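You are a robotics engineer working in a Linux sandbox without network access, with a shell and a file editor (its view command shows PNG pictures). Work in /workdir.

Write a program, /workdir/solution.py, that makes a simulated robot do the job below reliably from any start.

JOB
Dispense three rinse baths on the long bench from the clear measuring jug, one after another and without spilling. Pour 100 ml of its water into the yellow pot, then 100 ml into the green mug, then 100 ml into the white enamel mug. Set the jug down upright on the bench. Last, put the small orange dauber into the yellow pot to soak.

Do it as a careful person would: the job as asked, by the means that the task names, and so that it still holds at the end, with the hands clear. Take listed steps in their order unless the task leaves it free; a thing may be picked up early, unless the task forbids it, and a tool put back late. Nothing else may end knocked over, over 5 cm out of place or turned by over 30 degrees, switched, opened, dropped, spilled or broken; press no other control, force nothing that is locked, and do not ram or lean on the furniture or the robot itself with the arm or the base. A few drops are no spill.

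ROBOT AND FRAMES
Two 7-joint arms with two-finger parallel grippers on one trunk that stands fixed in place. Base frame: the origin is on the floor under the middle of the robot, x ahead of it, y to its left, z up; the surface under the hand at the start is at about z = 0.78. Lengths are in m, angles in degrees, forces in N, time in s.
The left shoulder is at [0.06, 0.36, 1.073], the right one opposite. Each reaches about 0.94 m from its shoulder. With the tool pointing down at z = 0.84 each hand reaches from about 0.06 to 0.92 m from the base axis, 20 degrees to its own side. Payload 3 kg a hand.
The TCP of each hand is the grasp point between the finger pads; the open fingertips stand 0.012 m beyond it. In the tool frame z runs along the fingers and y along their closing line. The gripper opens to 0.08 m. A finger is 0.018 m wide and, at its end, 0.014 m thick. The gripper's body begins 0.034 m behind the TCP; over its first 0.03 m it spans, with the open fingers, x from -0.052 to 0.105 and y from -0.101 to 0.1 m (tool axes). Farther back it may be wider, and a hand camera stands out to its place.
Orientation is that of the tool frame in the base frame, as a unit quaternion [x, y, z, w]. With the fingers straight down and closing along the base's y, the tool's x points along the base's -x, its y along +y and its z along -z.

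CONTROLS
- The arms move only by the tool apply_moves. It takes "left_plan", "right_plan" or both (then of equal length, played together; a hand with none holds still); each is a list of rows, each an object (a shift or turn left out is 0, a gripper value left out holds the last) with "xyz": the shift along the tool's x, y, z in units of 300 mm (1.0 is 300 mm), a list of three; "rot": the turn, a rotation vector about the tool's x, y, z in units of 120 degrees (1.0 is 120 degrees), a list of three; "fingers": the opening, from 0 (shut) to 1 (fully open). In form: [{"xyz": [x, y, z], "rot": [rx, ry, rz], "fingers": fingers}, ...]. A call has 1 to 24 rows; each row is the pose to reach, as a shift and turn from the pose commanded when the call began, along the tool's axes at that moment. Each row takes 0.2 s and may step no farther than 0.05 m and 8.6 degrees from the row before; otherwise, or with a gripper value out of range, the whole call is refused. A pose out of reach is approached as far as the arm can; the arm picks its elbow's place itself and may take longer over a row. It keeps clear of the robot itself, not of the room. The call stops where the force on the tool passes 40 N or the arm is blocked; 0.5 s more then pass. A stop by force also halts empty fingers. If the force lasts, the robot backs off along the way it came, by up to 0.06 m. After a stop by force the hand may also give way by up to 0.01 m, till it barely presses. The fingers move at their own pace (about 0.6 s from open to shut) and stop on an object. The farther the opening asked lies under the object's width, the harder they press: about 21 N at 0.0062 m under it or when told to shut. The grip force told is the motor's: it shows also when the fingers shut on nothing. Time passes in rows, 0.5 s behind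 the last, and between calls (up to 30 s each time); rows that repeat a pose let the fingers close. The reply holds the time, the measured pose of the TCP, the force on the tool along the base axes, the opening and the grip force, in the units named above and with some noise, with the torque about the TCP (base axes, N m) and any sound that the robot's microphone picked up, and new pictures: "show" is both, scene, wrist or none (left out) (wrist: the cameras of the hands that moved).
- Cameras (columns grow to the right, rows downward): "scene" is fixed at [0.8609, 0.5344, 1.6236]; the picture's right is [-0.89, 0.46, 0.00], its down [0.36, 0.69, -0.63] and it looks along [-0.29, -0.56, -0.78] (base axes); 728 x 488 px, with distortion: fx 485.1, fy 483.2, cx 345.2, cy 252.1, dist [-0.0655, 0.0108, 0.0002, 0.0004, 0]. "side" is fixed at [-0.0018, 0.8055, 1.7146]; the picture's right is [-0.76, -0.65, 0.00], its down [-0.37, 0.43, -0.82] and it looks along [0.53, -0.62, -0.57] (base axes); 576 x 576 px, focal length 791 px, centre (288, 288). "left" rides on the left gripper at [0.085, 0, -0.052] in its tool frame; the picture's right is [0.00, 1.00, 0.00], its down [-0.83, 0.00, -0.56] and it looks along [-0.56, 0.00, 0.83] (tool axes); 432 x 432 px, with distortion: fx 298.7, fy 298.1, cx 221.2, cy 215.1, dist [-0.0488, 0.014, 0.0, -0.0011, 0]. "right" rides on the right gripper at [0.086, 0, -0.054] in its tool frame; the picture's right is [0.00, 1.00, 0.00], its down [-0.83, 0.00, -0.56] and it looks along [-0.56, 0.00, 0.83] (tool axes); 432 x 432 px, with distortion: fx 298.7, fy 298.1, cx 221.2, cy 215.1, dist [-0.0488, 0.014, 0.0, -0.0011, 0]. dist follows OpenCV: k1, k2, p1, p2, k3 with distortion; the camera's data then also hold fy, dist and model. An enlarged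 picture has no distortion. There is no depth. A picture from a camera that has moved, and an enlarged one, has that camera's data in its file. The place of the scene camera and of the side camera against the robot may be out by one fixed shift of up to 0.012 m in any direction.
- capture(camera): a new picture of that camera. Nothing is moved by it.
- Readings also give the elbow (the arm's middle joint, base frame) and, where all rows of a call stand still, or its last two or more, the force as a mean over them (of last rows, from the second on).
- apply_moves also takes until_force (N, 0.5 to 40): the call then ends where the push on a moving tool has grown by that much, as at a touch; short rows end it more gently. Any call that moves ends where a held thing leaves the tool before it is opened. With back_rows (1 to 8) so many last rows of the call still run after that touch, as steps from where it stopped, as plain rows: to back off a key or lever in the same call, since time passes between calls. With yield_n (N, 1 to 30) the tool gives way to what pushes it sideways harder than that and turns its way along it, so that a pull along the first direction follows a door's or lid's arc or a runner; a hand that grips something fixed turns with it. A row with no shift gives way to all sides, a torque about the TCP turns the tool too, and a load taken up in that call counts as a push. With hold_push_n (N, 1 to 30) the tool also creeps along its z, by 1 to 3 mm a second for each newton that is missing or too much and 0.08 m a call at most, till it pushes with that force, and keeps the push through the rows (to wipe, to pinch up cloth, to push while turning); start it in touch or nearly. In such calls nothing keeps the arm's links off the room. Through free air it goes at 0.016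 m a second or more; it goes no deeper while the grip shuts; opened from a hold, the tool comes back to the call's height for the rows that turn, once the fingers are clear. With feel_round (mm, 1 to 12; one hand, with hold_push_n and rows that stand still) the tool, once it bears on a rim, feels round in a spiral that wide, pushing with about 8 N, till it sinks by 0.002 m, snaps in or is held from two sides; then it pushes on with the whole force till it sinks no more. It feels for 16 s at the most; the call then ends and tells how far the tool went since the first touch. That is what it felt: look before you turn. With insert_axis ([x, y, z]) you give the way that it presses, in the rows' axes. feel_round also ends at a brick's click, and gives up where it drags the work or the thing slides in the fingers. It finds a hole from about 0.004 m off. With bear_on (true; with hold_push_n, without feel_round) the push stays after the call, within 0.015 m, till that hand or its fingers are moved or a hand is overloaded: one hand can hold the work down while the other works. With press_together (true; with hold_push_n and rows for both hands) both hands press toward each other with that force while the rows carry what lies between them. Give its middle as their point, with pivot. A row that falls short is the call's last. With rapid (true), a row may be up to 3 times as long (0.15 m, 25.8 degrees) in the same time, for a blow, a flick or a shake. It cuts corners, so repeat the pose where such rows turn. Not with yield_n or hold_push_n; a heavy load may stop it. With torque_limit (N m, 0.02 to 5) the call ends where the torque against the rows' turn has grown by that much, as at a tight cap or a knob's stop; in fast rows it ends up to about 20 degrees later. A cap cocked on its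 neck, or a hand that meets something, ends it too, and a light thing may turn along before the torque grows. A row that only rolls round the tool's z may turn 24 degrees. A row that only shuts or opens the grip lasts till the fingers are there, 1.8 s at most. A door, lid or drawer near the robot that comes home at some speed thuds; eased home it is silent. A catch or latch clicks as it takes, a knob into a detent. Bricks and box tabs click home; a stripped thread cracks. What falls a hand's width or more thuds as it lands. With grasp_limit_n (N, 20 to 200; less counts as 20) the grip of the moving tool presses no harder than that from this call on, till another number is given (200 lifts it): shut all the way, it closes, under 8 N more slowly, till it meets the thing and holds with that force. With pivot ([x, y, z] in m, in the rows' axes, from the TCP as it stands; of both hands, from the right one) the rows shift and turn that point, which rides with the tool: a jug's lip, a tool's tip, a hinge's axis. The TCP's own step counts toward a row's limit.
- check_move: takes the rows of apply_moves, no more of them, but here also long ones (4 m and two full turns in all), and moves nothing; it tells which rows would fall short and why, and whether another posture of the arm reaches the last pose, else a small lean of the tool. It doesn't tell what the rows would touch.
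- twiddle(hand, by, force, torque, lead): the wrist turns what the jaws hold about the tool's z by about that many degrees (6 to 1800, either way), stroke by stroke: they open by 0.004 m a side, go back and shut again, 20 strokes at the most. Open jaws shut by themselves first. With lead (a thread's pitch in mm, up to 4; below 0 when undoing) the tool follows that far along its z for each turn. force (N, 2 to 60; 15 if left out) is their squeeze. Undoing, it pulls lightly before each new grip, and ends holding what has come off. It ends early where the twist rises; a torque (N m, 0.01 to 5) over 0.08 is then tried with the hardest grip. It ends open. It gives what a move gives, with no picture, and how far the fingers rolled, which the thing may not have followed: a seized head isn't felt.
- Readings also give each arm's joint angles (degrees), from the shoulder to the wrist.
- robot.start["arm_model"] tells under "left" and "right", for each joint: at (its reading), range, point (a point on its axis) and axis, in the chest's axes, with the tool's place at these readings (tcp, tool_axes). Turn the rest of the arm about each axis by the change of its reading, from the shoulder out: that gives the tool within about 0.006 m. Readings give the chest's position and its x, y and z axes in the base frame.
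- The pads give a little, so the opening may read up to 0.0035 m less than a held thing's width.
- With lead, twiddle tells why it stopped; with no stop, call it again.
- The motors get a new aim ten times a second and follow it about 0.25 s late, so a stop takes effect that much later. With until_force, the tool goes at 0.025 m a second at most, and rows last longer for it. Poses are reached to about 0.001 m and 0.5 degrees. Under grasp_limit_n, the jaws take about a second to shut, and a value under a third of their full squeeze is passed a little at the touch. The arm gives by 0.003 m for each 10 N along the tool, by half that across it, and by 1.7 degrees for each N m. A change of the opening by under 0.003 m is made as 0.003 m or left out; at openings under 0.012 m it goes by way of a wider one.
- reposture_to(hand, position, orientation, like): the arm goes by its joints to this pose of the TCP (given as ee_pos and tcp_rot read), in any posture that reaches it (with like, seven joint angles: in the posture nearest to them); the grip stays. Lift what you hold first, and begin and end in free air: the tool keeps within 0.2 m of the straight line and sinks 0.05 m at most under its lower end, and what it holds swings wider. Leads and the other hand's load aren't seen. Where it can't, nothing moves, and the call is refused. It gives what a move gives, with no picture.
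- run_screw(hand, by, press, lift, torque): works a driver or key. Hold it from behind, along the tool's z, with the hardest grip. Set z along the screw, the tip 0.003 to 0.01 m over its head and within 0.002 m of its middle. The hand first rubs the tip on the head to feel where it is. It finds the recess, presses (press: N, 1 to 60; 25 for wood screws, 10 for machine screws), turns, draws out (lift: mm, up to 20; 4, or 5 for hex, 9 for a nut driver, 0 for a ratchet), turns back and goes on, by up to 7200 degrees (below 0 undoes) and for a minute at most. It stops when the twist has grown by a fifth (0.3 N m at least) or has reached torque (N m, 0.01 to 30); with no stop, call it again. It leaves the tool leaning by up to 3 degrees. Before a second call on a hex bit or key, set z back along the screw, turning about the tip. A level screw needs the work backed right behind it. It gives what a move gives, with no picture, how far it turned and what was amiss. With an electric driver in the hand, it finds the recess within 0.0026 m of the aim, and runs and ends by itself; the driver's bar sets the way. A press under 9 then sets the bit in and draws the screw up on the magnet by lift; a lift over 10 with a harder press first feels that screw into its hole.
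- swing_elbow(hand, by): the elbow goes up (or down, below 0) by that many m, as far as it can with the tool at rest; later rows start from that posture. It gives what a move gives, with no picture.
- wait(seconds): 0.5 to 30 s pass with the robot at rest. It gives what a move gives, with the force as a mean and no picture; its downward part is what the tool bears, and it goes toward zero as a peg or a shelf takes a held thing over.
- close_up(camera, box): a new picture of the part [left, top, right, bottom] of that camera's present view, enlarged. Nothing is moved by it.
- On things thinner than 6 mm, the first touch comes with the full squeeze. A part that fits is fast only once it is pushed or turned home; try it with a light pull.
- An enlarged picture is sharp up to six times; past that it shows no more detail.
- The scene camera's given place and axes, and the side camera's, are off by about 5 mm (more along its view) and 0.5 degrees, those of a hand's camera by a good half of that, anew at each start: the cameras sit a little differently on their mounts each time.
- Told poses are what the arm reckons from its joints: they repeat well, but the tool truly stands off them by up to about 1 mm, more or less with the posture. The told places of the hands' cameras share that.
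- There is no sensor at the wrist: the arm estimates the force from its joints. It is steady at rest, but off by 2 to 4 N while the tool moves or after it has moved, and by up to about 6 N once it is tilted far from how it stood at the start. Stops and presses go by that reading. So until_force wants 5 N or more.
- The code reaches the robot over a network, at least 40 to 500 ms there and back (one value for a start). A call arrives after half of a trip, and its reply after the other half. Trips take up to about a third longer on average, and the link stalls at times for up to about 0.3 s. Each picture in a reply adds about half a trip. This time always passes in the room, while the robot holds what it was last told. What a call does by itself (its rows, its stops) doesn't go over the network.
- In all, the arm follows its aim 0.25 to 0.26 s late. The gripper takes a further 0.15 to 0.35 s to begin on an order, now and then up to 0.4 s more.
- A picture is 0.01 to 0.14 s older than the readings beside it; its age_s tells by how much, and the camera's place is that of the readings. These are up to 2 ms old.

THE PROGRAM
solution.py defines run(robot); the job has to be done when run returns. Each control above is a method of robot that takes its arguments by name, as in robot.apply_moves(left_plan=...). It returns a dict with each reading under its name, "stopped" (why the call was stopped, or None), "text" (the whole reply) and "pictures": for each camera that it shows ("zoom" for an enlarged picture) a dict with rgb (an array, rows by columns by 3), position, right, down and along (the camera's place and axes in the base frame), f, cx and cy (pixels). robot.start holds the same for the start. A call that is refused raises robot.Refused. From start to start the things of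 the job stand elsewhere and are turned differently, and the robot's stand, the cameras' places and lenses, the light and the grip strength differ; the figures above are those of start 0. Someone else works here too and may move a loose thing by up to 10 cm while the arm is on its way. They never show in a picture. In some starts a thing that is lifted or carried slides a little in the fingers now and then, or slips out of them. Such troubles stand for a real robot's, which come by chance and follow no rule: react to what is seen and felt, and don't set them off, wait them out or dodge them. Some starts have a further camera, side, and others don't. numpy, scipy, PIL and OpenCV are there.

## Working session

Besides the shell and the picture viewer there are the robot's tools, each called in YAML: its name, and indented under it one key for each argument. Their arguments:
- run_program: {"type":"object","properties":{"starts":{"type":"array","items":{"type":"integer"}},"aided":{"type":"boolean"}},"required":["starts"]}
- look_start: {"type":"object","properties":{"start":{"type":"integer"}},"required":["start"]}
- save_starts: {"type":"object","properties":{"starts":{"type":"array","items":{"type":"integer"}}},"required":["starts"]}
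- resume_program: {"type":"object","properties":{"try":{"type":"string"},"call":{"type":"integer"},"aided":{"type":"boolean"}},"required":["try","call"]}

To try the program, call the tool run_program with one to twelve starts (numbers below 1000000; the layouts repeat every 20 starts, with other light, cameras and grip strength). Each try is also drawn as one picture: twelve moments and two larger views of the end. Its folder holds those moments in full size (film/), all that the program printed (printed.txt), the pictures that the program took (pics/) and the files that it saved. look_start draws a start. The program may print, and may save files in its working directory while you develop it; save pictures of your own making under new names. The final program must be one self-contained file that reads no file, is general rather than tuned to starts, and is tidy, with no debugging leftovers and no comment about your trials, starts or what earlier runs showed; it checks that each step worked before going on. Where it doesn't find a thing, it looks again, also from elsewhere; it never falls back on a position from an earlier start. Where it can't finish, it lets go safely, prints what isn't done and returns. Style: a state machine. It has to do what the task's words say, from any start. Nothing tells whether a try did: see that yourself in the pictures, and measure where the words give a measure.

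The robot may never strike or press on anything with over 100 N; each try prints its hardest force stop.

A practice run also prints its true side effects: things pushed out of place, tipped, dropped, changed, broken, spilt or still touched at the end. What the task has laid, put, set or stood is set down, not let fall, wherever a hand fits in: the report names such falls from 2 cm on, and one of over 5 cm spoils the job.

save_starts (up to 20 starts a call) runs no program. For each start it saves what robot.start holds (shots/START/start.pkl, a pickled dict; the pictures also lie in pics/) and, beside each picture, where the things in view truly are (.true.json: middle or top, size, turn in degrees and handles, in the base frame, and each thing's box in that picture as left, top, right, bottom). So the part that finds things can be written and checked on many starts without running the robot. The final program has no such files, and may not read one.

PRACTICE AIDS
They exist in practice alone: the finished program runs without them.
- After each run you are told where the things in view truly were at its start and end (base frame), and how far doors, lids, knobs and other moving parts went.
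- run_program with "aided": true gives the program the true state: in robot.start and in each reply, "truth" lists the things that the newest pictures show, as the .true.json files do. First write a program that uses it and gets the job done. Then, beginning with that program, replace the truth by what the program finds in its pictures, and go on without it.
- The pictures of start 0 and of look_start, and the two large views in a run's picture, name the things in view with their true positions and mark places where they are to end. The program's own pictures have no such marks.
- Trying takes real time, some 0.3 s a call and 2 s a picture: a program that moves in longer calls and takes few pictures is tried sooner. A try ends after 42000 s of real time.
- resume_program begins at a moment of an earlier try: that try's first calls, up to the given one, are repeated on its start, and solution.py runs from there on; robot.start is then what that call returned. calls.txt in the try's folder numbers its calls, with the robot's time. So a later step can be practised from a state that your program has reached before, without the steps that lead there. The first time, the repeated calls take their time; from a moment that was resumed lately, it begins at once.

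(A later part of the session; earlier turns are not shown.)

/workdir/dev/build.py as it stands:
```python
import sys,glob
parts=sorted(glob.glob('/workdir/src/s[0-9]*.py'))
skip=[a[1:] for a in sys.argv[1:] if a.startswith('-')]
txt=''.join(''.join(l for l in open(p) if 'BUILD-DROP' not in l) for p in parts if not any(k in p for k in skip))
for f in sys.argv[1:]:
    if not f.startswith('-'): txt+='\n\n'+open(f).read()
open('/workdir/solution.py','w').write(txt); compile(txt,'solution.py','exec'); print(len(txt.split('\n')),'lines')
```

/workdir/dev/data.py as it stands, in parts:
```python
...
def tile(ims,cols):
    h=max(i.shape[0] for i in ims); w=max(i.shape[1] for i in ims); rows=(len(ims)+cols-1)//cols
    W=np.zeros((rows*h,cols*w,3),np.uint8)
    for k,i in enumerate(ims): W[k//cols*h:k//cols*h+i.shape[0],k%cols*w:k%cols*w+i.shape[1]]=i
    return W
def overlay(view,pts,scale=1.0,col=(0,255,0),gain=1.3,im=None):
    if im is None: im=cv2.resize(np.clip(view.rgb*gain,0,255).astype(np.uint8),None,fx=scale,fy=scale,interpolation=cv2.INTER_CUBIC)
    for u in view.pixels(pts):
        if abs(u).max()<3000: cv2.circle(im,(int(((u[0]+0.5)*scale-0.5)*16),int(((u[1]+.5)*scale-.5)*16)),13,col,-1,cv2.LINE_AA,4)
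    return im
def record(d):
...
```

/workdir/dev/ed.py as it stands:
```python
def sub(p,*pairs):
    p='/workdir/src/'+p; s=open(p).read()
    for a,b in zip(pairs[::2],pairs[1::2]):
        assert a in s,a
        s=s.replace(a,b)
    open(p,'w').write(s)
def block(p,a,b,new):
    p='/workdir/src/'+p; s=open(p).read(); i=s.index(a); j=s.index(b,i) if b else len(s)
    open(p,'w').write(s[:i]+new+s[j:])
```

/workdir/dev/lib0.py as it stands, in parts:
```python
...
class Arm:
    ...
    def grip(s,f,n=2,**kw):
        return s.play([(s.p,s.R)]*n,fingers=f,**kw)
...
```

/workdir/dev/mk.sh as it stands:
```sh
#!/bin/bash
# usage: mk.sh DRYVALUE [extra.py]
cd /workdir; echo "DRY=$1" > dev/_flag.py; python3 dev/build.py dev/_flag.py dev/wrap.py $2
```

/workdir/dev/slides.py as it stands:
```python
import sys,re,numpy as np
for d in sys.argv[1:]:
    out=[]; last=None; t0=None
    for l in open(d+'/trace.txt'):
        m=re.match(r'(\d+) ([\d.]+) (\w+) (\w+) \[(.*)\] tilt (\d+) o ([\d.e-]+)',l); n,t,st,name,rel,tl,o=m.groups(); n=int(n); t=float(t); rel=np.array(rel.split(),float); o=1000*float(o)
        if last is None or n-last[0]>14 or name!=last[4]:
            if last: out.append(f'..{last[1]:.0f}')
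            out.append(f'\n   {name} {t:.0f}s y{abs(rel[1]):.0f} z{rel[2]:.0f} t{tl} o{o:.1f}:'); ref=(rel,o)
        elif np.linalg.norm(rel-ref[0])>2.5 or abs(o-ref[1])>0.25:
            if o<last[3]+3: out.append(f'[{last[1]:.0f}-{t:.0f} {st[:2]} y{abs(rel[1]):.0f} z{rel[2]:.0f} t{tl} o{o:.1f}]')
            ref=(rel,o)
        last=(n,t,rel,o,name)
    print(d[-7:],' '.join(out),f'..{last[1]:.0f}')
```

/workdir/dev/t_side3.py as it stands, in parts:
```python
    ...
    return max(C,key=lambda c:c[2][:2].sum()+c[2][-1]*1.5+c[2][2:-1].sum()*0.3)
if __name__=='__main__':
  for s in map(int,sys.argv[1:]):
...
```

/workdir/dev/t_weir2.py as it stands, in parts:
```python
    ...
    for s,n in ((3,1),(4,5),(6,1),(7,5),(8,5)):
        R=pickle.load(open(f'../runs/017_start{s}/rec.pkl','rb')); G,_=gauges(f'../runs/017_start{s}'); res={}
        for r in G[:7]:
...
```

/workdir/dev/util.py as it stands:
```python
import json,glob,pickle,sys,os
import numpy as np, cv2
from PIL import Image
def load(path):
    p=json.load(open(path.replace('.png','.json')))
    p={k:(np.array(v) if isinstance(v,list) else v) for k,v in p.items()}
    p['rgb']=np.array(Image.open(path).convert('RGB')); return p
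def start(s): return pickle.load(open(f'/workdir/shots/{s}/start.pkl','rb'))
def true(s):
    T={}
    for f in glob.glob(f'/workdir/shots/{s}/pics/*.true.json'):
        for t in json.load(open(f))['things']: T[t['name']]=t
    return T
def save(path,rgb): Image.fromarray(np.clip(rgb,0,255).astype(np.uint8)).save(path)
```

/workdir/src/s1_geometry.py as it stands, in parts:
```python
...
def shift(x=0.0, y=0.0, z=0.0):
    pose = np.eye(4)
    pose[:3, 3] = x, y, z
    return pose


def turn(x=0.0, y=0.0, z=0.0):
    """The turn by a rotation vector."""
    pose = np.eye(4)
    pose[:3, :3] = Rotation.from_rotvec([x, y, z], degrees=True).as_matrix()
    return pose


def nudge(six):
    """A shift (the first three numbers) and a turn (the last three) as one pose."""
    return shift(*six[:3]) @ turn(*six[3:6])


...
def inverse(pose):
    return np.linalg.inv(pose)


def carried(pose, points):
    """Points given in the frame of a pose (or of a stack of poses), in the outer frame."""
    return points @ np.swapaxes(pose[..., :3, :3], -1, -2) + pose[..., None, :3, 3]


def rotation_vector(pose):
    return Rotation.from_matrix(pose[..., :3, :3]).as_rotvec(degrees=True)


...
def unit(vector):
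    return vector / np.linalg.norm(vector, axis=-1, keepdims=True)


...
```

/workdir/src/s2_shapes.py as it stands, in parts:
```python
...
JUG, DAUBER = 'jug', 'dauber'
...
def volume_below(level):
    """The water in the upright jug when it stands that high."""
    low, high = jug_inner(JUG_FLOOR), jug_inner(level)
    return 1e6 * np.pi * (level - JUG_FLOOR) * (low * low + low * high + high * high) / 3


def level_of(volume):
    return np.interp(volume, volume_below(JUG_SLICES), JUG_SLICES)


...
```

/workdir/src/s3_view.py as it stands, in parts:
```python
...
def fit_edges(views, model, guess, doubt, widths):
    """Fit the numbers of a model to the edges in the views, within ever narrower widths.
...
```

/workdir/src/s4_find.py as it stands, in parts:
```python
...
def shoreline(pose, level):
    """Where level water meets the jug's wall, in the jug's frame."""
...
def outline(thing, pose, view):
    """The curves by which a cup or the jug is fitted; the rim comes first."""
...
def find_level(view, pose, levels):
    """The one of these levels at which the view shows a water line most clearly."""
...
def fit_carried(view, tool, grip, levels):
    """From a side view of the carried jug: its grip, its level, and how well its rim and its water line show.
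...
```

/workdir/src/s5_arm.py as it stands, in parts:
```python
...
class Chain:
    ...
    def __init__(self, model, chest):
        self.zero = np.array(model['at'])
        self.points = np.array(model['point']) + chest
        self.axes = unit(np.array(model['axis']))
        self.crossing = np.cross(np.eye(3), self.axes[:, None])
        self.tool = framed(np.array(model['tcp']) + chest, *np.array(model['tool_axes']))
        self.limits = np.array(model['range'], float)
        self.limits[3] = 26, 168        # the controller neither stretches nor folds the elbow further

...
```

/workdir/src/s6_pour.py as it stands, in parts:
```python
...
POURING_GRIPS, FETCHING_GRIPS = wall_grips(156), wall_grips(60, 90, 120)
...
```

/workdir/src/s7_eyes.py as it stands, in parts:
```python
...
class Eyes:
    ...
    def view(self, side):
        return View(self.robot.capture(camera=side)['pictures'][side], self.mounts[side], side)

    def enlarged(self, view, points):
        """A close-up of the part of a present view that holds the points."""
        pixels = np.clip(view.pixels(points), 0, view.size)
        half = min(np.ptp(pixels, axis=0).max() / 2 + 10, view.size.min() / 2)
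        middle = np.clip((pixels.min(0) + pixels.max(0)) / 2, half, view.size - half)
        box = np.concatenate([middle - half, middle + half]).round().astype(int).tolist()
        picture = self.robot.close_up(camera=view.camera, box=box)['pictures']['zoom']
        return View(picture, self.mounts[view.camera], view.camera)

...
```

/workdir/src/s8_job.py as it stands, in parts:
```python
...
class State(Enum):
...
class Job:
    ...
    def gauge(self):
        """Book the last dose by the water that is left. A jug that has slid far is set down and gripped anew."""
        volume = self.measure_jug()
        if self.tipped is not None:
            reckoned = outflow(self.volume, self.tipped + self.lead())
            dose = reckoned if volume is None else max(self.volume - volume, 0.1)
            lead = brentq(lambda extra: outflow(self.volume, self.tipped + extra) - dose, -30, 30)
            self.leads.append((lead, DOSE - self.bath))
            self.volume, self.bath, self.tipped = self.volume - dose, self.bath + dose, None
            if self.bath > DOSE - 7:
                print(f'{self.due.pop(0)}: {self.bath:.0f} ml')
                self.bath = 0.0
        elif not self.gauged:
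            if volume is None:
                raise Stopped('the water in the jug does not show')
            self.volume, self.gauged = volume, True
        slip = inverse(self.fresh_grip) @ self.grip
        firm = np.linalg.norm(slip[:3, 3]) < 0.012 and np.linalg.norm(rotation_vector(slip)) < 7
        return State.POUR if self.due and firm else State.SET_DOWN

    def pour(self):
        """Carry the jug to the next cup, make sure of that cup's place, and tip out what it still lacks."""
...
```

```bash
cd /workdir/dev; python3 - <<'EOF'
from ed import *
sub('s5_arm.py','self.limits[3] = 26, 168        # the controller neither stretches nor folds the elbow further','self.limits[3] = 36, 168        # the elbow keeps well short of being stretched or folded')
EOF
(python3 t_dbg.py > /tmp/a.txt &  python3 t_dbg.py 1 > /tmp/b.txt; wait); cat /tmp/a.txt /tmp/b.txt | sed -e 's/ g[0-9.]*\/[0-9.]*//g' -e 's/drop 0.02.//'
```

```text
0 l:jug156 down(0.77 0.06 0) r:dauber[lean17 z0.051 gap0.019]  t4
1 l:jug-156 down(0.68 0.06 -150) l:dauber[lean17 z0.051 gap0.021]  t3
2 r:jug60 down(0.65 -0.03 -29) r:jug156 down(0.78 -0.12 29) r:dauber[lean0 z0.051 gap0.041]  t6
3 l:jug-156 down(0.50 0.06 -180) l:dauber[lean8 z0.051 gap0.019]  t4
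4 r:jug60 down(0.64 -0.03 0) l:jug-156 down(0.77 0.00 -29) r:dauber[lean17 z0.051 gap0.019]  t6
5 l:jug156 down(0.58 0.12 -59) l:dauber[lean0 z0.051 gap0.051]  t6
6 l:jug-156 down(0.77 0.12 0) r:dauber[lean0 z0.051 gap0.025]  t4
7 r:jug156 down(0.78 0.03 59) l:dauber[lean8 z0.051 gap0.012]  t5
8 l:jug-156 down(0.55 0.06 -180) r:dauber[lean0 z0.051 gap0.037]  t3
9 l:jug-60 down(0.62 0.06 0) r:jug156 down(0.70 0.09 29) r:dauber[lean17 z0.051 gap0.027]  t4
10 l:jug156 down(0.76 0.12 -29) l:dauber[lean0 z0.051 gap0.004]  t4
11 r:jug-60 down(0.60 -0.06 0) r:jug156 down(0.75 0.06 29) r:dauber[lean0 z0.051 gap0.035]  t6
12 l:jug-90 down(0.66 0.00 0) r:jug156 down(0.61 0.03 29) r:dauber[lean17 z0.051 gap0.023]  t5
13 l:jug-120 down(0.54 -0.18 -29) r:jug-156 down(0.72 0.12 29) r:dauber[lean17 z0.051 gap0.024]  t5
14 l:jug-156 down(0.78 0.12 -59) r:dauber[lean0 z0.051 gap0.044]  t4
15 l:jug-156 down(0.78 0.12 0) r:dauber[lean8 z0.051 gap0.055]  t4
16 l:jug-60 down(0.55 0.03 0) r:jug156 down(0.55 0.03 0) r:dauber[lean8 z0.051 gap0.011]  t7
17 l:jug156 down(0.73 0.12 -29) r:dauber[lean0 z0.051 gap0.029]  t5
18 l:jug156 down(0.72 0.06 0) r:dauber[lean8 z0.055 gap0.003]  t6
19 l:jug-156 down(0.70 0.12 0) r:dauber[lean0 z0.051 gap0.048]  t4
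0 moved enamel mug [0.61  0.148] l:jug156 down(0.77 0.06 0) r:dauber[lean17 z0.051 gap0.019]  t4
1 moved enamel mug [0.517 0.226] l:jug-156 down(0.68 0.09 -150) l:dauber[lean17 z0.051 gap0.021]  t3
2 moved green mug [0.626 0.069] r:jug60 down(0.65 -0.06 0) r:jug-156 down(0.78 -0.12 29) r:dauber[lean0 z0.051 gap0.034]  t5
3 moved yellow pot [ 0.626 -0.024] l:jug156 down(0.50 0.12 -150) l:dauber[lean0 z0.051 gap0.034]  t4
4 moved green mug [0.507 0.096] r:jug60 down(0.59 -0.03 0) l:jug-156 down(0.77 0.00 -29) r:dauber[lean17 z0.051 gap0.019]  t6
5 moved jug [0.667 0.035] l:jug156 down(0.58 0.09 -59) l:dauber[lean0 z0.051 gap0.057]  t6
6 moved jug [0.836 0.113] l:jug-156 down(0.77 0.12 -29) l:dauber[lean0 z0.051 gap0.032]  t4
7 moved enamel mug [0.54  0.141] r:jug-156 down(0.75 0.06 29) r:dauber[lean17 z0.051 gap0.015]  t5
8 moved dauber [ 0.722 -0.109] l:jug-156 down(0.55 0.00 -180) r:dauber[lean8 z0.051 gap0.024]  t3
9 moved green mug [ 0.589 -0.143] l:jug-60 down(0.62 0.06 0) r:jug156 down(0.70 0.06 29) r:dauber[lean17 z0.051 gap0.027]  t4
10 moved dauber [ 0.538 -0.062] l:jug156 down(0.76 0.12 -29) r:dauber[lean17 z0.051 gap0.024]  t4
11 moved enamel mug [0.596 0.146] r:jug-60 down(0.60 -0.06 0) r:jug156 down(0.75 0.06 29) r:dauber[lean0 z0.051 gap0.035]  t6
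12 moved dauber [ 0.698 -0.166] l:jug-90 down(0.66 0.00 0) r:jug156 down(0.61 0.03 29) r:dauber[lean0 z0.051 gap0.029]  t5
13 moved jug [0.765 0.133] l:jug-120 down(0.54 -0.18 -29) r:jug-156 down(0.72 0.12 29) r:dauber[lean17 z0.051 gap0.024]  t5
14 moved yellow pot [ 0.577 -0.141] l:jug-156 down(0.78 0.12 -89) r:dauber[lean0 z0.051 gap0.061]  t4
15 moved green mug [ 0.628 -0.081] l:jug-156 down(0.75 0.12 0) r:dauber[lean8 z0.051 gap0.058]  t4
16 moved green mug [ 0.737 -0.04 ] l:jug-60 down(0.55 0.03 0) r:jug156 down(0.55 0.03 0) r:dauber[lean0 z0.055 gap0.004]  t6
17 moved green mug [0.651 0.031] l:jug156 down(0.50 0.00 -29) r:dauber[lean0 z0.051 gap0.037]  t5
18 moved dauber [ 0.559 -0.188] l:jug156 down(0.72 0.06 0) l:dauber[lean17 z0.051 gap0.017]  t5
19 moved enamel mug [0.519 0.283] l:jug-156 down(0.67 0.12 -29) r:dauber[lean0 z0.051 gap0.062]  t4
```

```bash
cd /workdir/dev; python3 - <<'EOF'
from ed import *
sub('s8_job.py','''        firm = np.linalg.norm(slip[:3, 3]) < 0.012 and np.linalg.norm(rotation_vector(slip)) < 7
        return State.POUR if self.due and firm else State.SET_DOWN
''','''        firm = np.linalg.norm(slip[:3, 3]) < 0.012 and np.linalg.norm(rotation_vector(slip)) < 7
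        suitable = any(grip is self.fresh_grip for grip in POURING_GRIPS)
        return State.POUR if self.due and firm and suitable else State.SET_DOWN
''')
EOF
./mk.sh 1
```

```text
1555 lines
```

run_program:
  starts: [3,5,6,17]
  aided: true

```text
start 3: the program ran to its end; ended at 291 s after 177 calls; force stops 0; side effects: none; picture: runs/018_start3/film.png
truly, at the start (base frame, m): measuring jug middle [0.724, 0.238, 0.852], turned 15.0 degrees; yellow pot middle [0.68, -0.04, 0.83], turned -2.0 degrees; mug middle [0.45, -0.107, 0.827], turned 166.0 degrees; enamel mug middle [0.463, 0.24, 0.82], turned -141.0 degrees; long bench top top [0.61, 0.05, 0.78], turned -180.0 degrees; mask dauber middle [0.723, 0.054, 0.807], turned -32.0 degrees
truly, at the end (base frame, m): measuring jug middle [0.488, 0.06, 0.852], turned 179.0 degrees; yellow pot middle [0.682, -0.04, 0.83], turned -2.0 degrees; mug middle [0.449, -0.108, 0.827], turned 166.0 degrees; enamel mug middle [0.463, 0.241, 0.82], turned -141.0 degrees; long bench top top [0.61, 0.05, 0.78], turned -180.0 degrees; mask dauber middle [0.69, -0.026, 0.811], turned -39.0 degrees

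start 5: the program ran to its end; ended at 261 s after 143 calls; force stops 0; side effects: none; picture: runs/018_start5/film.png
truly, at the start (base frame, m): measuring jug middle [0.59, 0.036, 0.852], turned -99.0 degrees; yellow pot middle [0.372, -0.16, 0.83], turned -143.0 degrees; mug middle [0.417, -0.024, 0.827], turned 64.0 degrees; enamel mug middle [0.335, 0.167, 0.82], turned -166.0 degrees; long bench top top [0.46, 0.05, 0.78], turned 180.0 degrees; mask dauber middle [0.623, -0.094, 0.807], turned -103.0 degrees; power board middle [0.54, -0.48, 0.813], turned -87.0 degrees
truly, at the end (base frame, m): measuring jug middle [0.571, 0.132, 0.852], turned 120.0 degrees; yellow pot middle [0.373, -0.16, 0.83], turned -143.0 degrees; mug middle [0.416, -0.024, 0.827], turned 64.0 degrees; enamel mug middle [0.335, 0.167, 0.82], turned -166.0 degrees; long bench top top [0.46, 0.05, 0.78], turned 180.0 degrees; mask dauber middle [0.372, -0.159, 0.811], turned -112.0 degrees

start 6: the program ran to its end; ended at 322 s after 170 calls; force stops 0; side effects: none; picture: runs/018_start6/film.png
truly, at the start (base frame, m): measuring jug middle [0.75, 0.101, 0.852], turned 151.0 degrees; yellow pot middle [0.623, -0.196, 0.83], turned 120.0 degrees; mug middle [0.499, -0.037, 0.827], turned 87.0 degrees; enamel mug middle [0.539, 0.184, 0.82], turned 35.0 degrees; long bench top top [0.66, 0.0, 0.78], turned 180.0 degrees; mask dauber middle [0.633, -0.039, 0.807], turned -9.0 degrees; power board middle [0.74, -0.53, 0.813], turned -87.0 degrees
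truly, at the end (base frame, m): measuring jug middle [0.759, 0.12, 0.852], turned -178.0 degrees; yellow pot middle [0.622, -0.192, 0.83], turned 122.0 degrees; mug middle [0.499, -0.037, 0.827], turned 87.0 degrees; enamel mug middle [0.539, 0.184, 0.82], turned 35.0 degrees; long bench top top [0.66, 0.0, 0.78], turned 180.0 degrees; mask dauber middle [0.611, -0.177, 0.811], turned -24.0 degrees

start 17: the program ran to its end; ended at 295 s after 176 calls; force stops 0; side effects: none; picture: runs/018_start17/film.png
truly, at the start (base frame, m): measuring jug middle [0.756, 0.165, 0.852], turned -71.0 degrees; yellow pot middle [0.511, -0.288, 0.83], turned -50.0 degrees; mug middle [0.667, -0.035, 0.827], turned -9.0 degrees; enamel mug middle [0.51, 0.146, 0.82], turned 172.0 degrees; long bench top top [0.61, 0.0, 0.78], turned 180.0 degrees; mask dauber middle [0.597, -0.185, 0.807], turned 41.0 degrees; power board middle [0.69, -0.53, 0.813], turned -87.0 degrees
truly, at the end (base frame, m): measuring jug middle [0.715, 0.126, 0.852], turned 149.0 degrees; yellow pot middle [0.511, -0.288, 0.83], turned -50.0 degrees; mug middle [0.666, -0.035, 0.827], turned -9.0 degrees; enamel mug middle [0.51, 0.146, 0.82], turned 172.0 degrees; long bench top top [0.61, 0.0, 0.78], turned 180.0 degrees; mask dauber middle [0.528, -0.287, 0.811], turned 33.0 degrees
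```

```bash
cd /workdir; for s in 3 5 6 17; do echo "--- $s"; grep -v "== \|look\|check_move" runs/018_start$s/log.txt | cut -c1-200; done; sed -i 's/ o (\[\\d.e-\]+)/ o ([\\d.e-]+)/' dev/slides.py; python3 dev/slides.py runs/018_start{3,5,6,17}
```

```text
--- 3
[37 72s]   fit 445.4 ml rim 0.54 water 0.56
[37 72s] gauge 445.4 dose -45.4 d [-1.   0.6 -1.5] [ 0.01  0.52 -0.28] tilt 0.6 true 1 side 156 leads [0.]
[52 96s] SLID measuring jug [  5.4 -39.5  43.9] -> [  7.1 -40.1  51.2] tilt 0 z [0.904, 1.05] o 0.0044
[56 102s]   fit 445.7 ml rim 0.56 water 0.57
[56 102s] gauge 445.4 dose 0.0 d [-2.1 -2.6 -7.6] [-0.36  0.86  3.2 ] tilt 0.6 true 0 side 153 leads [0.]
[68 120s] SLID measuring jug [  7.1 -40.1  51.2] -> [  6.1 -40.5  55.3] tilt 0 z [0.906, 1.052] o 0.003
[73 126s]   fit 446.1 ml rim 0.52 water 0.58
[73 126s] gauge 445.4 dose 0.0 d [ -3.4  -7.2 -12. ] [-0.34  0.72  9.48] tilt 0.1 true 0 side 148 leads [0.]
[81 142s] apply_moves real 10 robot 3.7 stopped in row 14 (left hand): the force on the tool changed by as much as was asked; the commanded pose now lies on the row's line, as far along as the tool go
[108 182s]   fit 449.6 ml rim 0.40 water 0.62
[108 182s] gauge 445.4 dose 0.0 d [ 0.1  0.3 -0.3] [ 0.5   0.54 -1.12] tilt 1.1 true 1 side 156 leads [0.]
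[114 194s] SLID measuring jug [  5.6 -39.6  43.6] -> [  4.  -39.2  51.2] tilt 40 z [0.776, 1.007] o 0.0044
[125 210s]   fit 445.4 ml rim 0.43 water 0.66
[125 210s] gauge 445.4 dose 0.0 d [-1.3 -2.1 -6.4] [ 2.57 -0.17  4.4 ] tilt 2.2 true 2 side 153 leads [0.]
[133 223s] apply_moves real 8 robot 3.1 stopped in row 13 (right hand): the force on the tool changed by as much as was asked; the commanded pose now lies on the row's line, as far along as the tool g
[167 275s] SLID mask dauber [-4.3  0.7 24.5] -> [-14.5   1.3  56.8] tilt 0 z [0.784, 0.838] o 0.0252
[177 290s] END real 808
--- 5
[39 87s]   fit 426.3 ml rim 0.50 water 0.64
[39 87s] gauge 426.3 dose -26.3 d [-1.5  1.6 -1.6] [-0.24  0.43 -0.14] tilt 0.5 true 1 side 157 leads [0.]
[58 120s]   fit 426.1 ml rim 0.50 water 0.61
[58 120s] gauge 426.3 dose 0.0 d [-1.5  1.2 -1.2] [-0.07  0.35 -0.07] tilt 0.2 true 0 side 157 leads [0.]
[61 128s] SLID measuring jug [  5.3 -39.1  44.8] -> [  6.3 -39.6  49.1] tilt 0 z [0.907, 1.052] o 0.0045
[77 152s]   fit 425.5 ml rim 0.51 water 0.64
[77 152s] gauge 426.3 dose 0.0 d [-1.9 -0.  -5.3] [-0.28  0.45  2.05] tilt 0.1 true 0 side 155 leads [0.]
[91 179s] SLID measuring jug [  6.3 -39.6  49.1] -> [  7.  -39.5  53.6] tilt 1 z [0.904, 1.052] o 0.0033
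[94 181s]   fit 427.5 ml rim 0.52 water 0.64
[94 181s] gauge 426.3 dose 0.0 d [-3.4 -5.  -9.8] [-1.07  0.73  7.91] tilt 0.9 true 1 side 150 leads [0.]
[102 198s] apply_moves real 9 robot 3.4 stopped in row 14 (left hand): the force on the tool changed by as much as was asked; the commanded pose now lies on the row's line, as far along as the tool go
[133 245s] SLID mask dauber [ 1.  -0.2 23.9] -> [ 1.4  0.2 55.6] tilt 0 z [0.784, 0.838] o 0.0257
[143 261s] END real 772
--- 6
[31 72s] SLID measuring jug [ 5.7 39.7 44.4] -> [ 4.6 39.4 49.5] tilt 1 z [0.904, 1.051] o 0.0043
[36 79s]   fit 375.7 ml rim 0.37 water 0.51
[36 79s] gauge 375.7 dose 24.3 d [ 0.2 -5.5 -2.8] [-0.13  1.15  3.16] tilt 1.1 true 1 side -161 leads [0.]
[54 113s]   fit 385.3 ml rim 0.42 water 0.52
[54 113s] gauge 375.7 dose 0.0 d [ 2.  -5.4 -4.7] [-0.55  0.35  6.87] tilt 0.9 true 1 side -162 leads [0.]
[71 143s]   fit 384.4 ml rim 0.43 water 0.51
[71 143s] gauge 375.7 dose 0.0 d [ 2.2 -5.7 -4.7] [-0.62  0.64  7.15] tilt 0.3 true 0 side -162 leads [0.]
[79 160s] apply_moves real 13 robot 3.7 stopped in row 14 (left hand): the force on the tool changed by as much as was asked; the commanded pose now lies on the row's line, as far along as the tool go
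[103 198s]   fit 382.1 ml rim 0.46 water 0.49
[103 198s] gauge 375.7 dose 0.0 d [-1.6 -2.8  0.6] [0.02 0.97 3.55] tilt 1.1 true 1 side 153 leads [0.]
[118 229s] SLID measuring jug [-5.2 39.5 44.3] -> [-5.8 39.9 47.5] tilt 1 z [0.906, 1.053] o 0.0036
[120 229s]   fit 383.3 ml rim 0.46 water 0.50
[120 229s] gauge 375.7 dose 0.0 d [-2.5 -5.6 -2. ] [-0.41  0.99  7.43] tilt 0.3 true 1 side 150 leads [0.]
[128 247s] apply_moves real 11 robot 4.0 stopped in row 14 (left hand): the force on the tool changed by as much as was asked; the commanded pose now lies on the row's line, as far along as the tool g
[161 307s] TRUTH-MOVED yellow pot [0.623, -0.196, 0.83] 120.0 -> [0.622, -0.192, 0.83] 122.0 tilt 0 tcp dist [[0.8, 0.8], [0.04, 0.04]]
[161 307s] SLID mask dauber [ 0.8  0.  25. ] -> [-3.1  2.1 58. ] tilt 0 z [0.784, 0.838] o 0.0256
[170 322s] END real 978
--- 17
[35 74s] SLID measuring jug [  5.1 -39.4  44.3] -> [  5.2 -38.9  51.5] tilt 1 z [0.902, 1.049] o 0.0046
[36 78s] SLID measuring jug [  5.2 -38.9  51.5] -> [  6.6 -39.2  55.5] tilt 1 z [0.898, 1.045] o 0.0046
[39 80s]   fit 383.8 ml rim 0.55 water 0.58
[39 80s] gauge 383.8 dose 16.2 d [ -1.   -1.8 -11.6] [-0.2   0.75  2.89] tilt 0.9 true 1 side 154 leads [0.]
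[46 98s] apply_moves real 43 robot 5.0 None 
[47 99s] SLID measuring jug [  6.6 -39.2  55.5] -> [  6.2 -39.9  59.7] tilt 43 z [0.827, 1.055] o 0.0041
[58 118s]   fit 382.7 ml rim 0.59 water 0.59
[58 118s] gauge 383.8 dose 0.0 d [ -1.6  -4.9 -15.2] [0.28 0.83 6.55] tilt 0.5 true 1 side 151 leads [0.]
[66 131s] apply_moves real 10 robot 3.4 stopped in row 14 (left hand): the force on the tool changed by as much as was asked; the commanded pose now lies on the row's line, as far along as the tool go
[90 160s]   fit 383.2 ml rim 0.57 water 0.59
[90 160s] gauge 383.8 dose 0.0 d [-0.2  1.  -0.5] [ 0.34  0.6  -1.  ] tilt 0.6 true 1 side 157 leads [0.]
[107 188s]   fit 383.1 ml rim 0.57 water 0.58
[107 188s] gauge 383.8 dose 0.0 d [ 0.1  1.1 -0.8] [ 0.34  0.7  -1.09] tilt 0.1 true 0 side 157 leads [0.]
[124 215s]   fit 383.2 ml rim 0.57 water 0.58
[124 215s] gauge 383.8 dose 0.0 d [-0.3  1.  -0.8] [ 0.38  0.68 -1.01] tilt 0.3 true 0 side 157 leads [0.]
[132 230s] apply_moves real 10 robot 3.3 stopped in row 14 (left hand): the force on the tool changed by as much as was asked; the commanded pose now lies on the row's line, as far along as the tool g
[166 281s] SLID mask dauber [-0.6 -0.5 24.8] -> [17.1 -1.7 56. ] tilt 0 z [0.784, 0.838] o 0.0261
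[176 295s] END real 890
_start3 
   meas 59s y40 z44 t1 o4.8: [93-96 ga y40 z51 t0 o4.4] [102-107 po y40 z54 t1 o3.7] [108-112 po y41 z53 t41 o3.3] [113-115 po y41 z53 t40 o3.7] [116-120 po y40 z55 t0 o3.0] ..144 
   meas 174s y40 z44 t1 o4.8: [189-194 po y39 z51 t40 o4.4] ..226 
   mask 258s y1 z24 t1 o20.7: ..276
_start5 
   meas 68s y39 z45 t1 o4.6: [124-128 po y40 z49 t0 o4.5] [152-159 po y40 z52 t0 o4.0] [173-179 ga y40 z54 t1 o3.3] ..200 
   mask 225s y0 z24 t0 o21.0: [236-240 so y0 z26 t0 o20.4] ..246
_start6 
   meas 70s y40 z44 t0 o4.7: [70-72 ta y39 z50 t1 o4.3] ..162 
   meas 189s y40 z44 t0 o4.3: [222-226 ga y40 z47 t1 o3.6] [229-235 se y41 z48 t1 o2.9] ..250 
   mask 285s y0 z25 t1 o20.5: ..309
start17 
   meas 62s y39 z44 t1 o4.6: [69-74 ga y39 z52 t1 o4.6] [74-78 ga y39 z56 t1 o4.6] [93-98 po y40 z58 t43 o4.1] ..133 
   meas 154s y39 z44 t1 o4.6: ..232 
   mask 263s y0 z25 t0 o20.9: ..282
```

```bash
cd /workdir/dev; cat > t_g.py <<'EOF'
from data import *
from s4_find import *
import s4_find
np.set_printoptions(suppress=True,linewidth=200,precision=2)
def gauges(run):
    P,pours=record(run); return [r for r in P if r['state']=='gauge' and r['call']=='close_up'],pours
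def levels(r,first): 
    a,b=(200,700) if first else (max(r['volume']-200,20),r['volume']+15); return np.arange(level_of(a),level_of(b),0.0003)
def ingrip(r,grip):
    P=shift(*r['fresh'][:3,3]); d=inverse(P)@r['fresh']@inverse(grip)@P; return np.r_[1000*d[:3,3],rotation_vector(d)]
def pic(r,v,grip,lv,size=760):
    pose=r['tool']@inverse(grip); sc=size/v.size[0]; t=cv2.resize(v.rgb,None,fx=sc,fy=sc,interpolation=cv2.INTER_CUBIC).astype(np.float32); t=np.clip((t-20)*1.7,0,255).astype(np.uint8)
    return overlay(v,np.vstack([c for c,_ in outline(JUG,pose,v)]+[carried(pose,shoreline(pose,lv))]),sc,im=t)[::-1,::-1]
if __name__=='__main__':
    ims=[]
    for a in sys.argv[1:]:
        run,k=a.split(':'); r=gauges('../runs/'+run.replace('_','_start'))[0][int(k)]; v=r['view'](); g,lv,rim,wat=fit_carried(v,r['tool'],r['grip'],levels(r,k=='0')); print(a,volume_below(lv),ingrip(r,g),rim,wat)
        ims.append(pic(r,v,g,lv))
    save('m.png',tile(ims,2))
EOF
python3 t_g.py 018_6:0 018_6:1 018_3:3 018_17:0
```

```text
018_6:0 375.6742154699131 [ 0.24 -5.48 -2.76 -0.13  1.15  3.16] 0.3676291955506605 0.5086583022745552
018_6:1 385.3487357284976 [ 2.04 -5.41 -4.69 -0.55  0.35  6.87] 0.422105791609108 0.5156730425978246
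018_3:3 449.646283316929 [ 0.09  0.27 -0.25  0.5   0.54 -1.12] 0.4033036270059023 0.6237516564446459
018_17:0 383.81914498437044 [ -1.02  -1.81 -11.59  -0.2    0.75   2.89] 0.5504352654155845 0.582618594417083
```

View /workdir/dev/m.png

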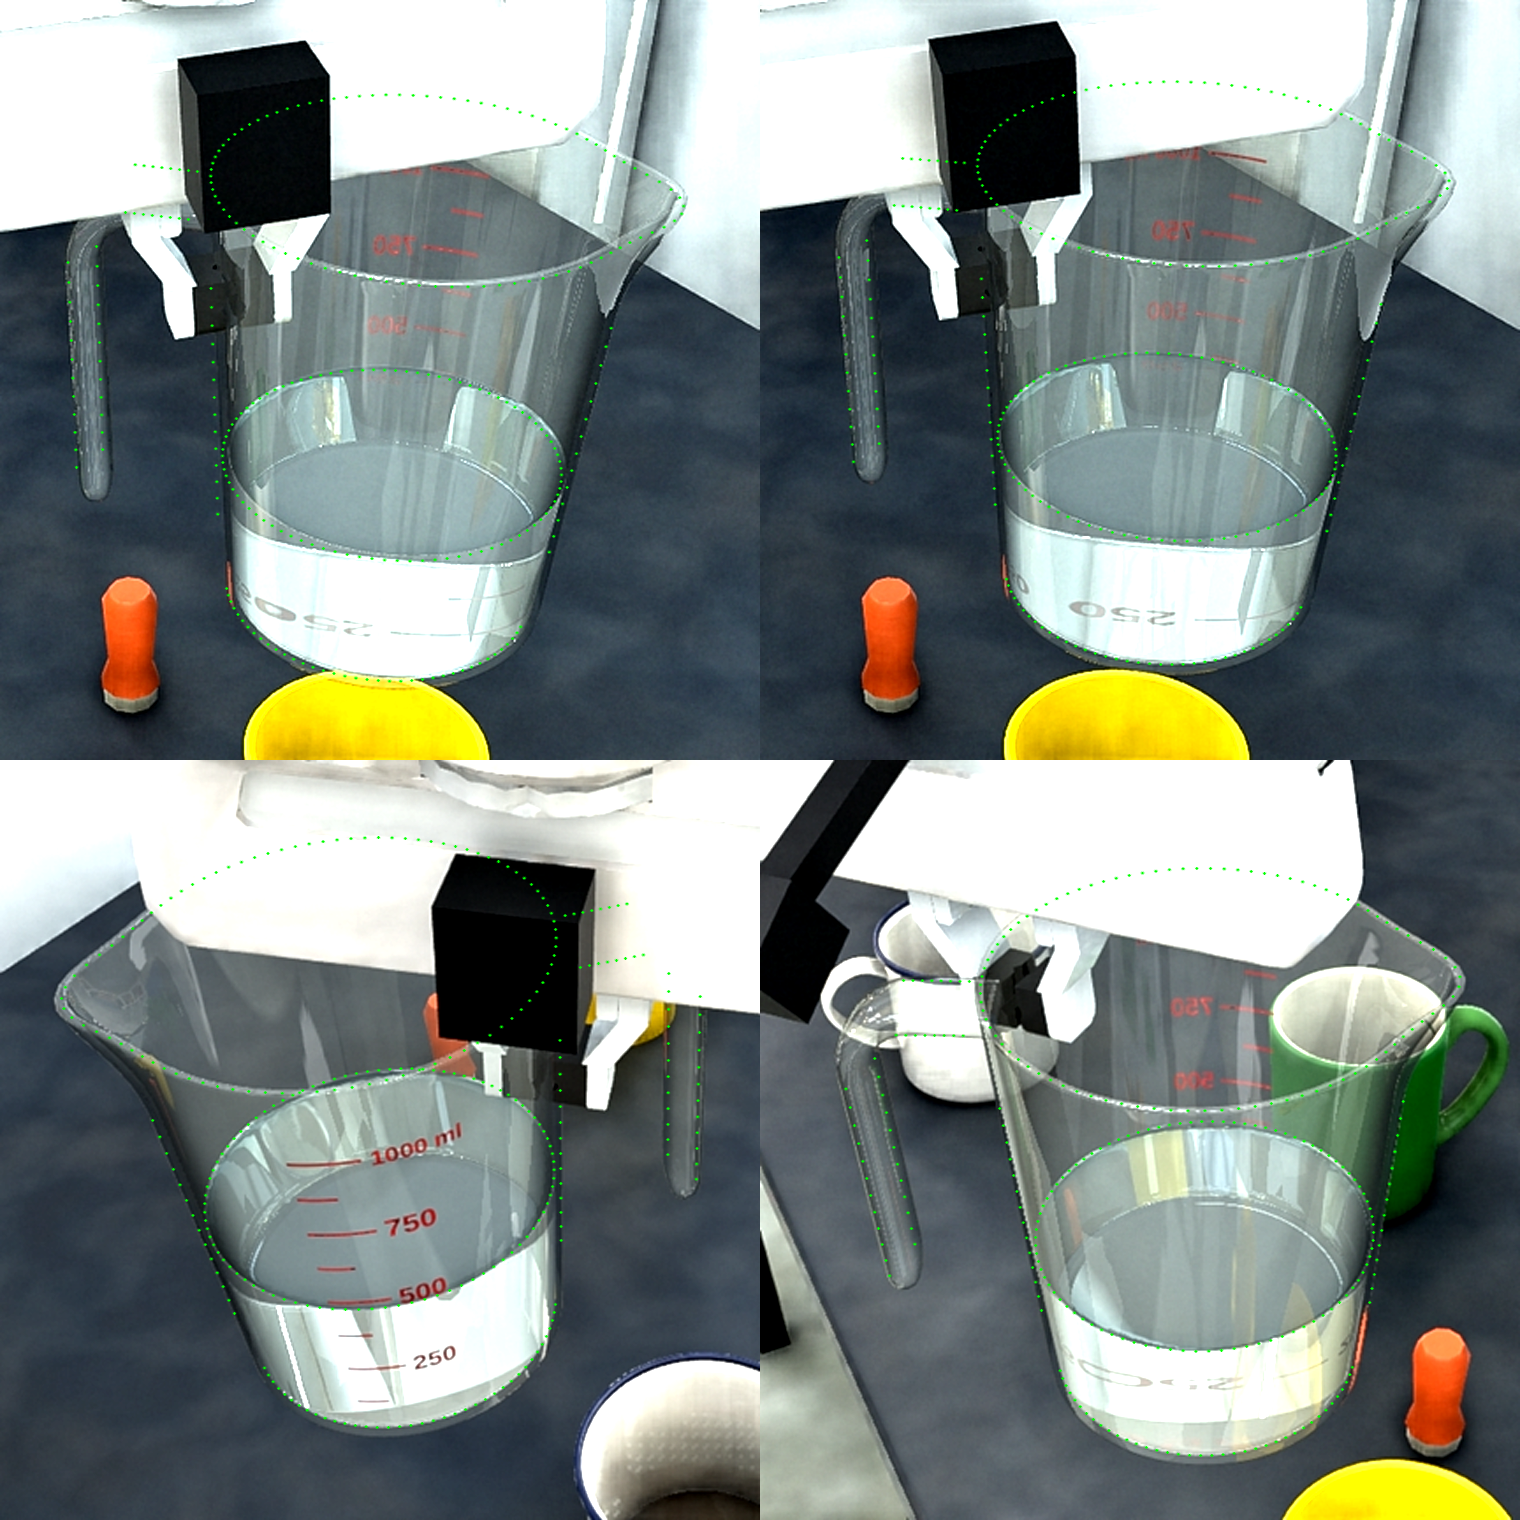

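```bash
cd /workdir/dev; cat > t_g2.py <<'EOF'
from t_g import *
def hidden(points,eye,tool):
    rays=carried(inverse(tool),points+(eye-points)*np.linspace(0,0.4,40)[:,None,None])
    x,y,z=np.moveaxis(rays,-1,0)
    return ((z<-0.03)&(((abs(x)<0.033)&(abs(y)<0.103))|((abs(x-0.03)<0.086)&(abs(y)<0.025)&(z<-0.04)))).any(0)
def fit2(view, tool, grip, levels,mask=True,axis=True,again=0,sags=(0.0, 0.005, 0.01, 0.016)):
    piv=shift(0,0,0.114) if axis else shift(*grip[:3,3])
    pinch = tool @ inverse(grip) @ piv
    sight = pinch[:3, :3].T @ unit((pinch[:3, 3] - view.eye) * [1, 1, 0])
    placed=lambda n,roll=0.0: pinch @ turn(*roll * sight) @ nudge(n) @ inverse(piv)
    keep=[~hidden(c,view.eye,tool) if mask else np.ones(len(c),bool) for c,_ in outline(JUG,placed(np.zeros(6)),view)]
    def dry(n,_): return [(c[k],r) for (c,r),k in zip(outline(JUG, placed(n), view),keep) if k.sum()>4]
    def wet(n,_): return dry(n, view) + [(carried(placed(n), shoreline(placed(n, n[7]), n[6])), False)]
    fits = []
    for sag in sags:
        six, _ = fit_edges([view], dry, [0, 0, -sag, 0, 0, 0], [0.002, 0.002, 0.003, 1.5, 1, 6],[0.003, 0.003, 0.002, 0.0015, 0.001, 0.0007])
        n,s=fit_edges([view], wet, [*six, find_level(view, placed(six), levels), 0],[0.002] * 3 + [1,1,3] + [0.002, 1], [0.0015, 0.001, 0.0007, 0.0005, 0.0004, 0.0004])
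        for _ in range(again): n,s=fit_edges([view], wet, n,[0.002] * 3 + [1,1,3] + [0.002, 1], [0.001, 0.0007, 0.0005, 0.0004, 0.0004])
        fits.append((n,s[0]))
    n,s = max(fits, key=lambda f: f[1][:2].sum()+1.5*f[1][-1]+0.3*f[1][2:-1].sum())
    return inverse(placed(n, n[7])) @ tool, n[6], s[0], s[-1]
if __name__=='__main__':
  for run in sys.argv[1:]:
    G=gauges('../runs/'+run.replace('_','_start'))[0]
    for name,kw in (('axis',dict(mask=False)),('mask',{}),('again',dict(again=1))):
        out=[]; t=time.time()
        for k,r in enumerate(G):
            g,lv,rim,wat=fit2(r['view'](),r['tool'],r['grip'],levels(r,k==0),**kw); out.append('%.1f p%.2f %.2f/%.2f'%(volume_below(lv),ingrip(r,g)[4],rim,wat))
        print(run,name,' | '.join(out),'t%.1f'%((time.time()-t)/len(G)))
EOF
sed -i '1i import time' t_g2.py; python3 t_g2.py 018_3 018_5 018_6 018_17
```

```text
018_3 axis 445.5 p0.55 0.54/0.57 | 446.5 p1.19 0.53/0.55 | 446.2 p0.71 0.53/0.58 | 449.4 p0.52 0.41/0.62 | 445.0 p-0.17 0.42/0.66 t0.3
018_3 mask 444.6 p0.51 0.85/0.60 | 445.2 p0.92 0.93/0.59 | 446.0 p0.75 0.86/0.59 | 448.7 p0.49 0.87/0.62 | 446.3 p-0.11 0.87/0.66 t0.3
018_3 again 444.7 p0.47 0.85/0.61 | 445.8 p0.94 0.93/0.59 | 446.0 p0.72 0.86/0.59 | 447.6 p0.38 0.84/0.62 | 446.0 p-0.11 0.87/0.66 t0.4
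018_5 axis 426.4 p0.40 0.50/0.64 | 426.2 p0.30 0.50/0.61 | 425.5 p0.43 0.51/0.64 | 427.4 p0.67 0.52/0.64 t0.3
018_5 mask 425.4 p0.41 0.86/0.65 | 425.4 p0.35 0.85/0.63 | 424.4 p0.41 0.86/0.65 | 426.3 p0.69 0.82/0.65 t0.3
018_5 again 425.7 p0.35 0.84/0.66 | 424.9 p0.33 0.84/0.64 | 424.8 p0.36 0.85/0.66 | 425.9 p0.68 0.81/0.66 t0.4
018_6 axis 383.1 p0.59 0.39/0.48 | 385.3 p0.40 0.42/0.52 | 384.5 p0.65 0.43/0.51 | 381.3 p1.01 0.46/0.49 | 382.5 p1.09 0.46/0.50 t0.3
018_6 mask 381.0 p0.66 0.82/0.49 | 382.0 p0.59 0.78/0.52 | 383.6 p0.66 0.79/0.51 | 381.5 p1.00 0.74/0.49 | 383.2 p0.99 0.73/0.51 t0.3
018_6 again 379.4 p0.86 0.80/0.49 | 382.1 p0.67 0.78/0.52 | 382.9 p0.74 0.78/0.51 | 381.0 p1.21 0.73/0.50 | 382.8 p1.13 0.72/0.50 t0.4
018_17 axis 383.9 p0.75 0.55/0.59 | 383.2 p0.83 0.58/0.60 | 383.2 p0.61 0.57/0.59 | 383.0 p0.73 0.57/0.58 | 383.2 p0.68 0.57/0.58 t0.3
018_17 mask 383.3 p0.76 0.82/0.60 | 383.5 p0.98 0.80/0.57 | 383.8 p0.70 0.86/0.57 | 383.3 p0.85 0.86/0.57 | 383.3 p0.85 0.85/0.56 t0.3
018_17 again 383.9 p0.73 0.82/0.61 | 383.9 p0.93 0.80/0.58 | 384.2 p0.62 0.86/0.59 | 383.7 p0.78 0.86/0.58 | 383.6 p0.78 0.86/0.57 t0.4
```

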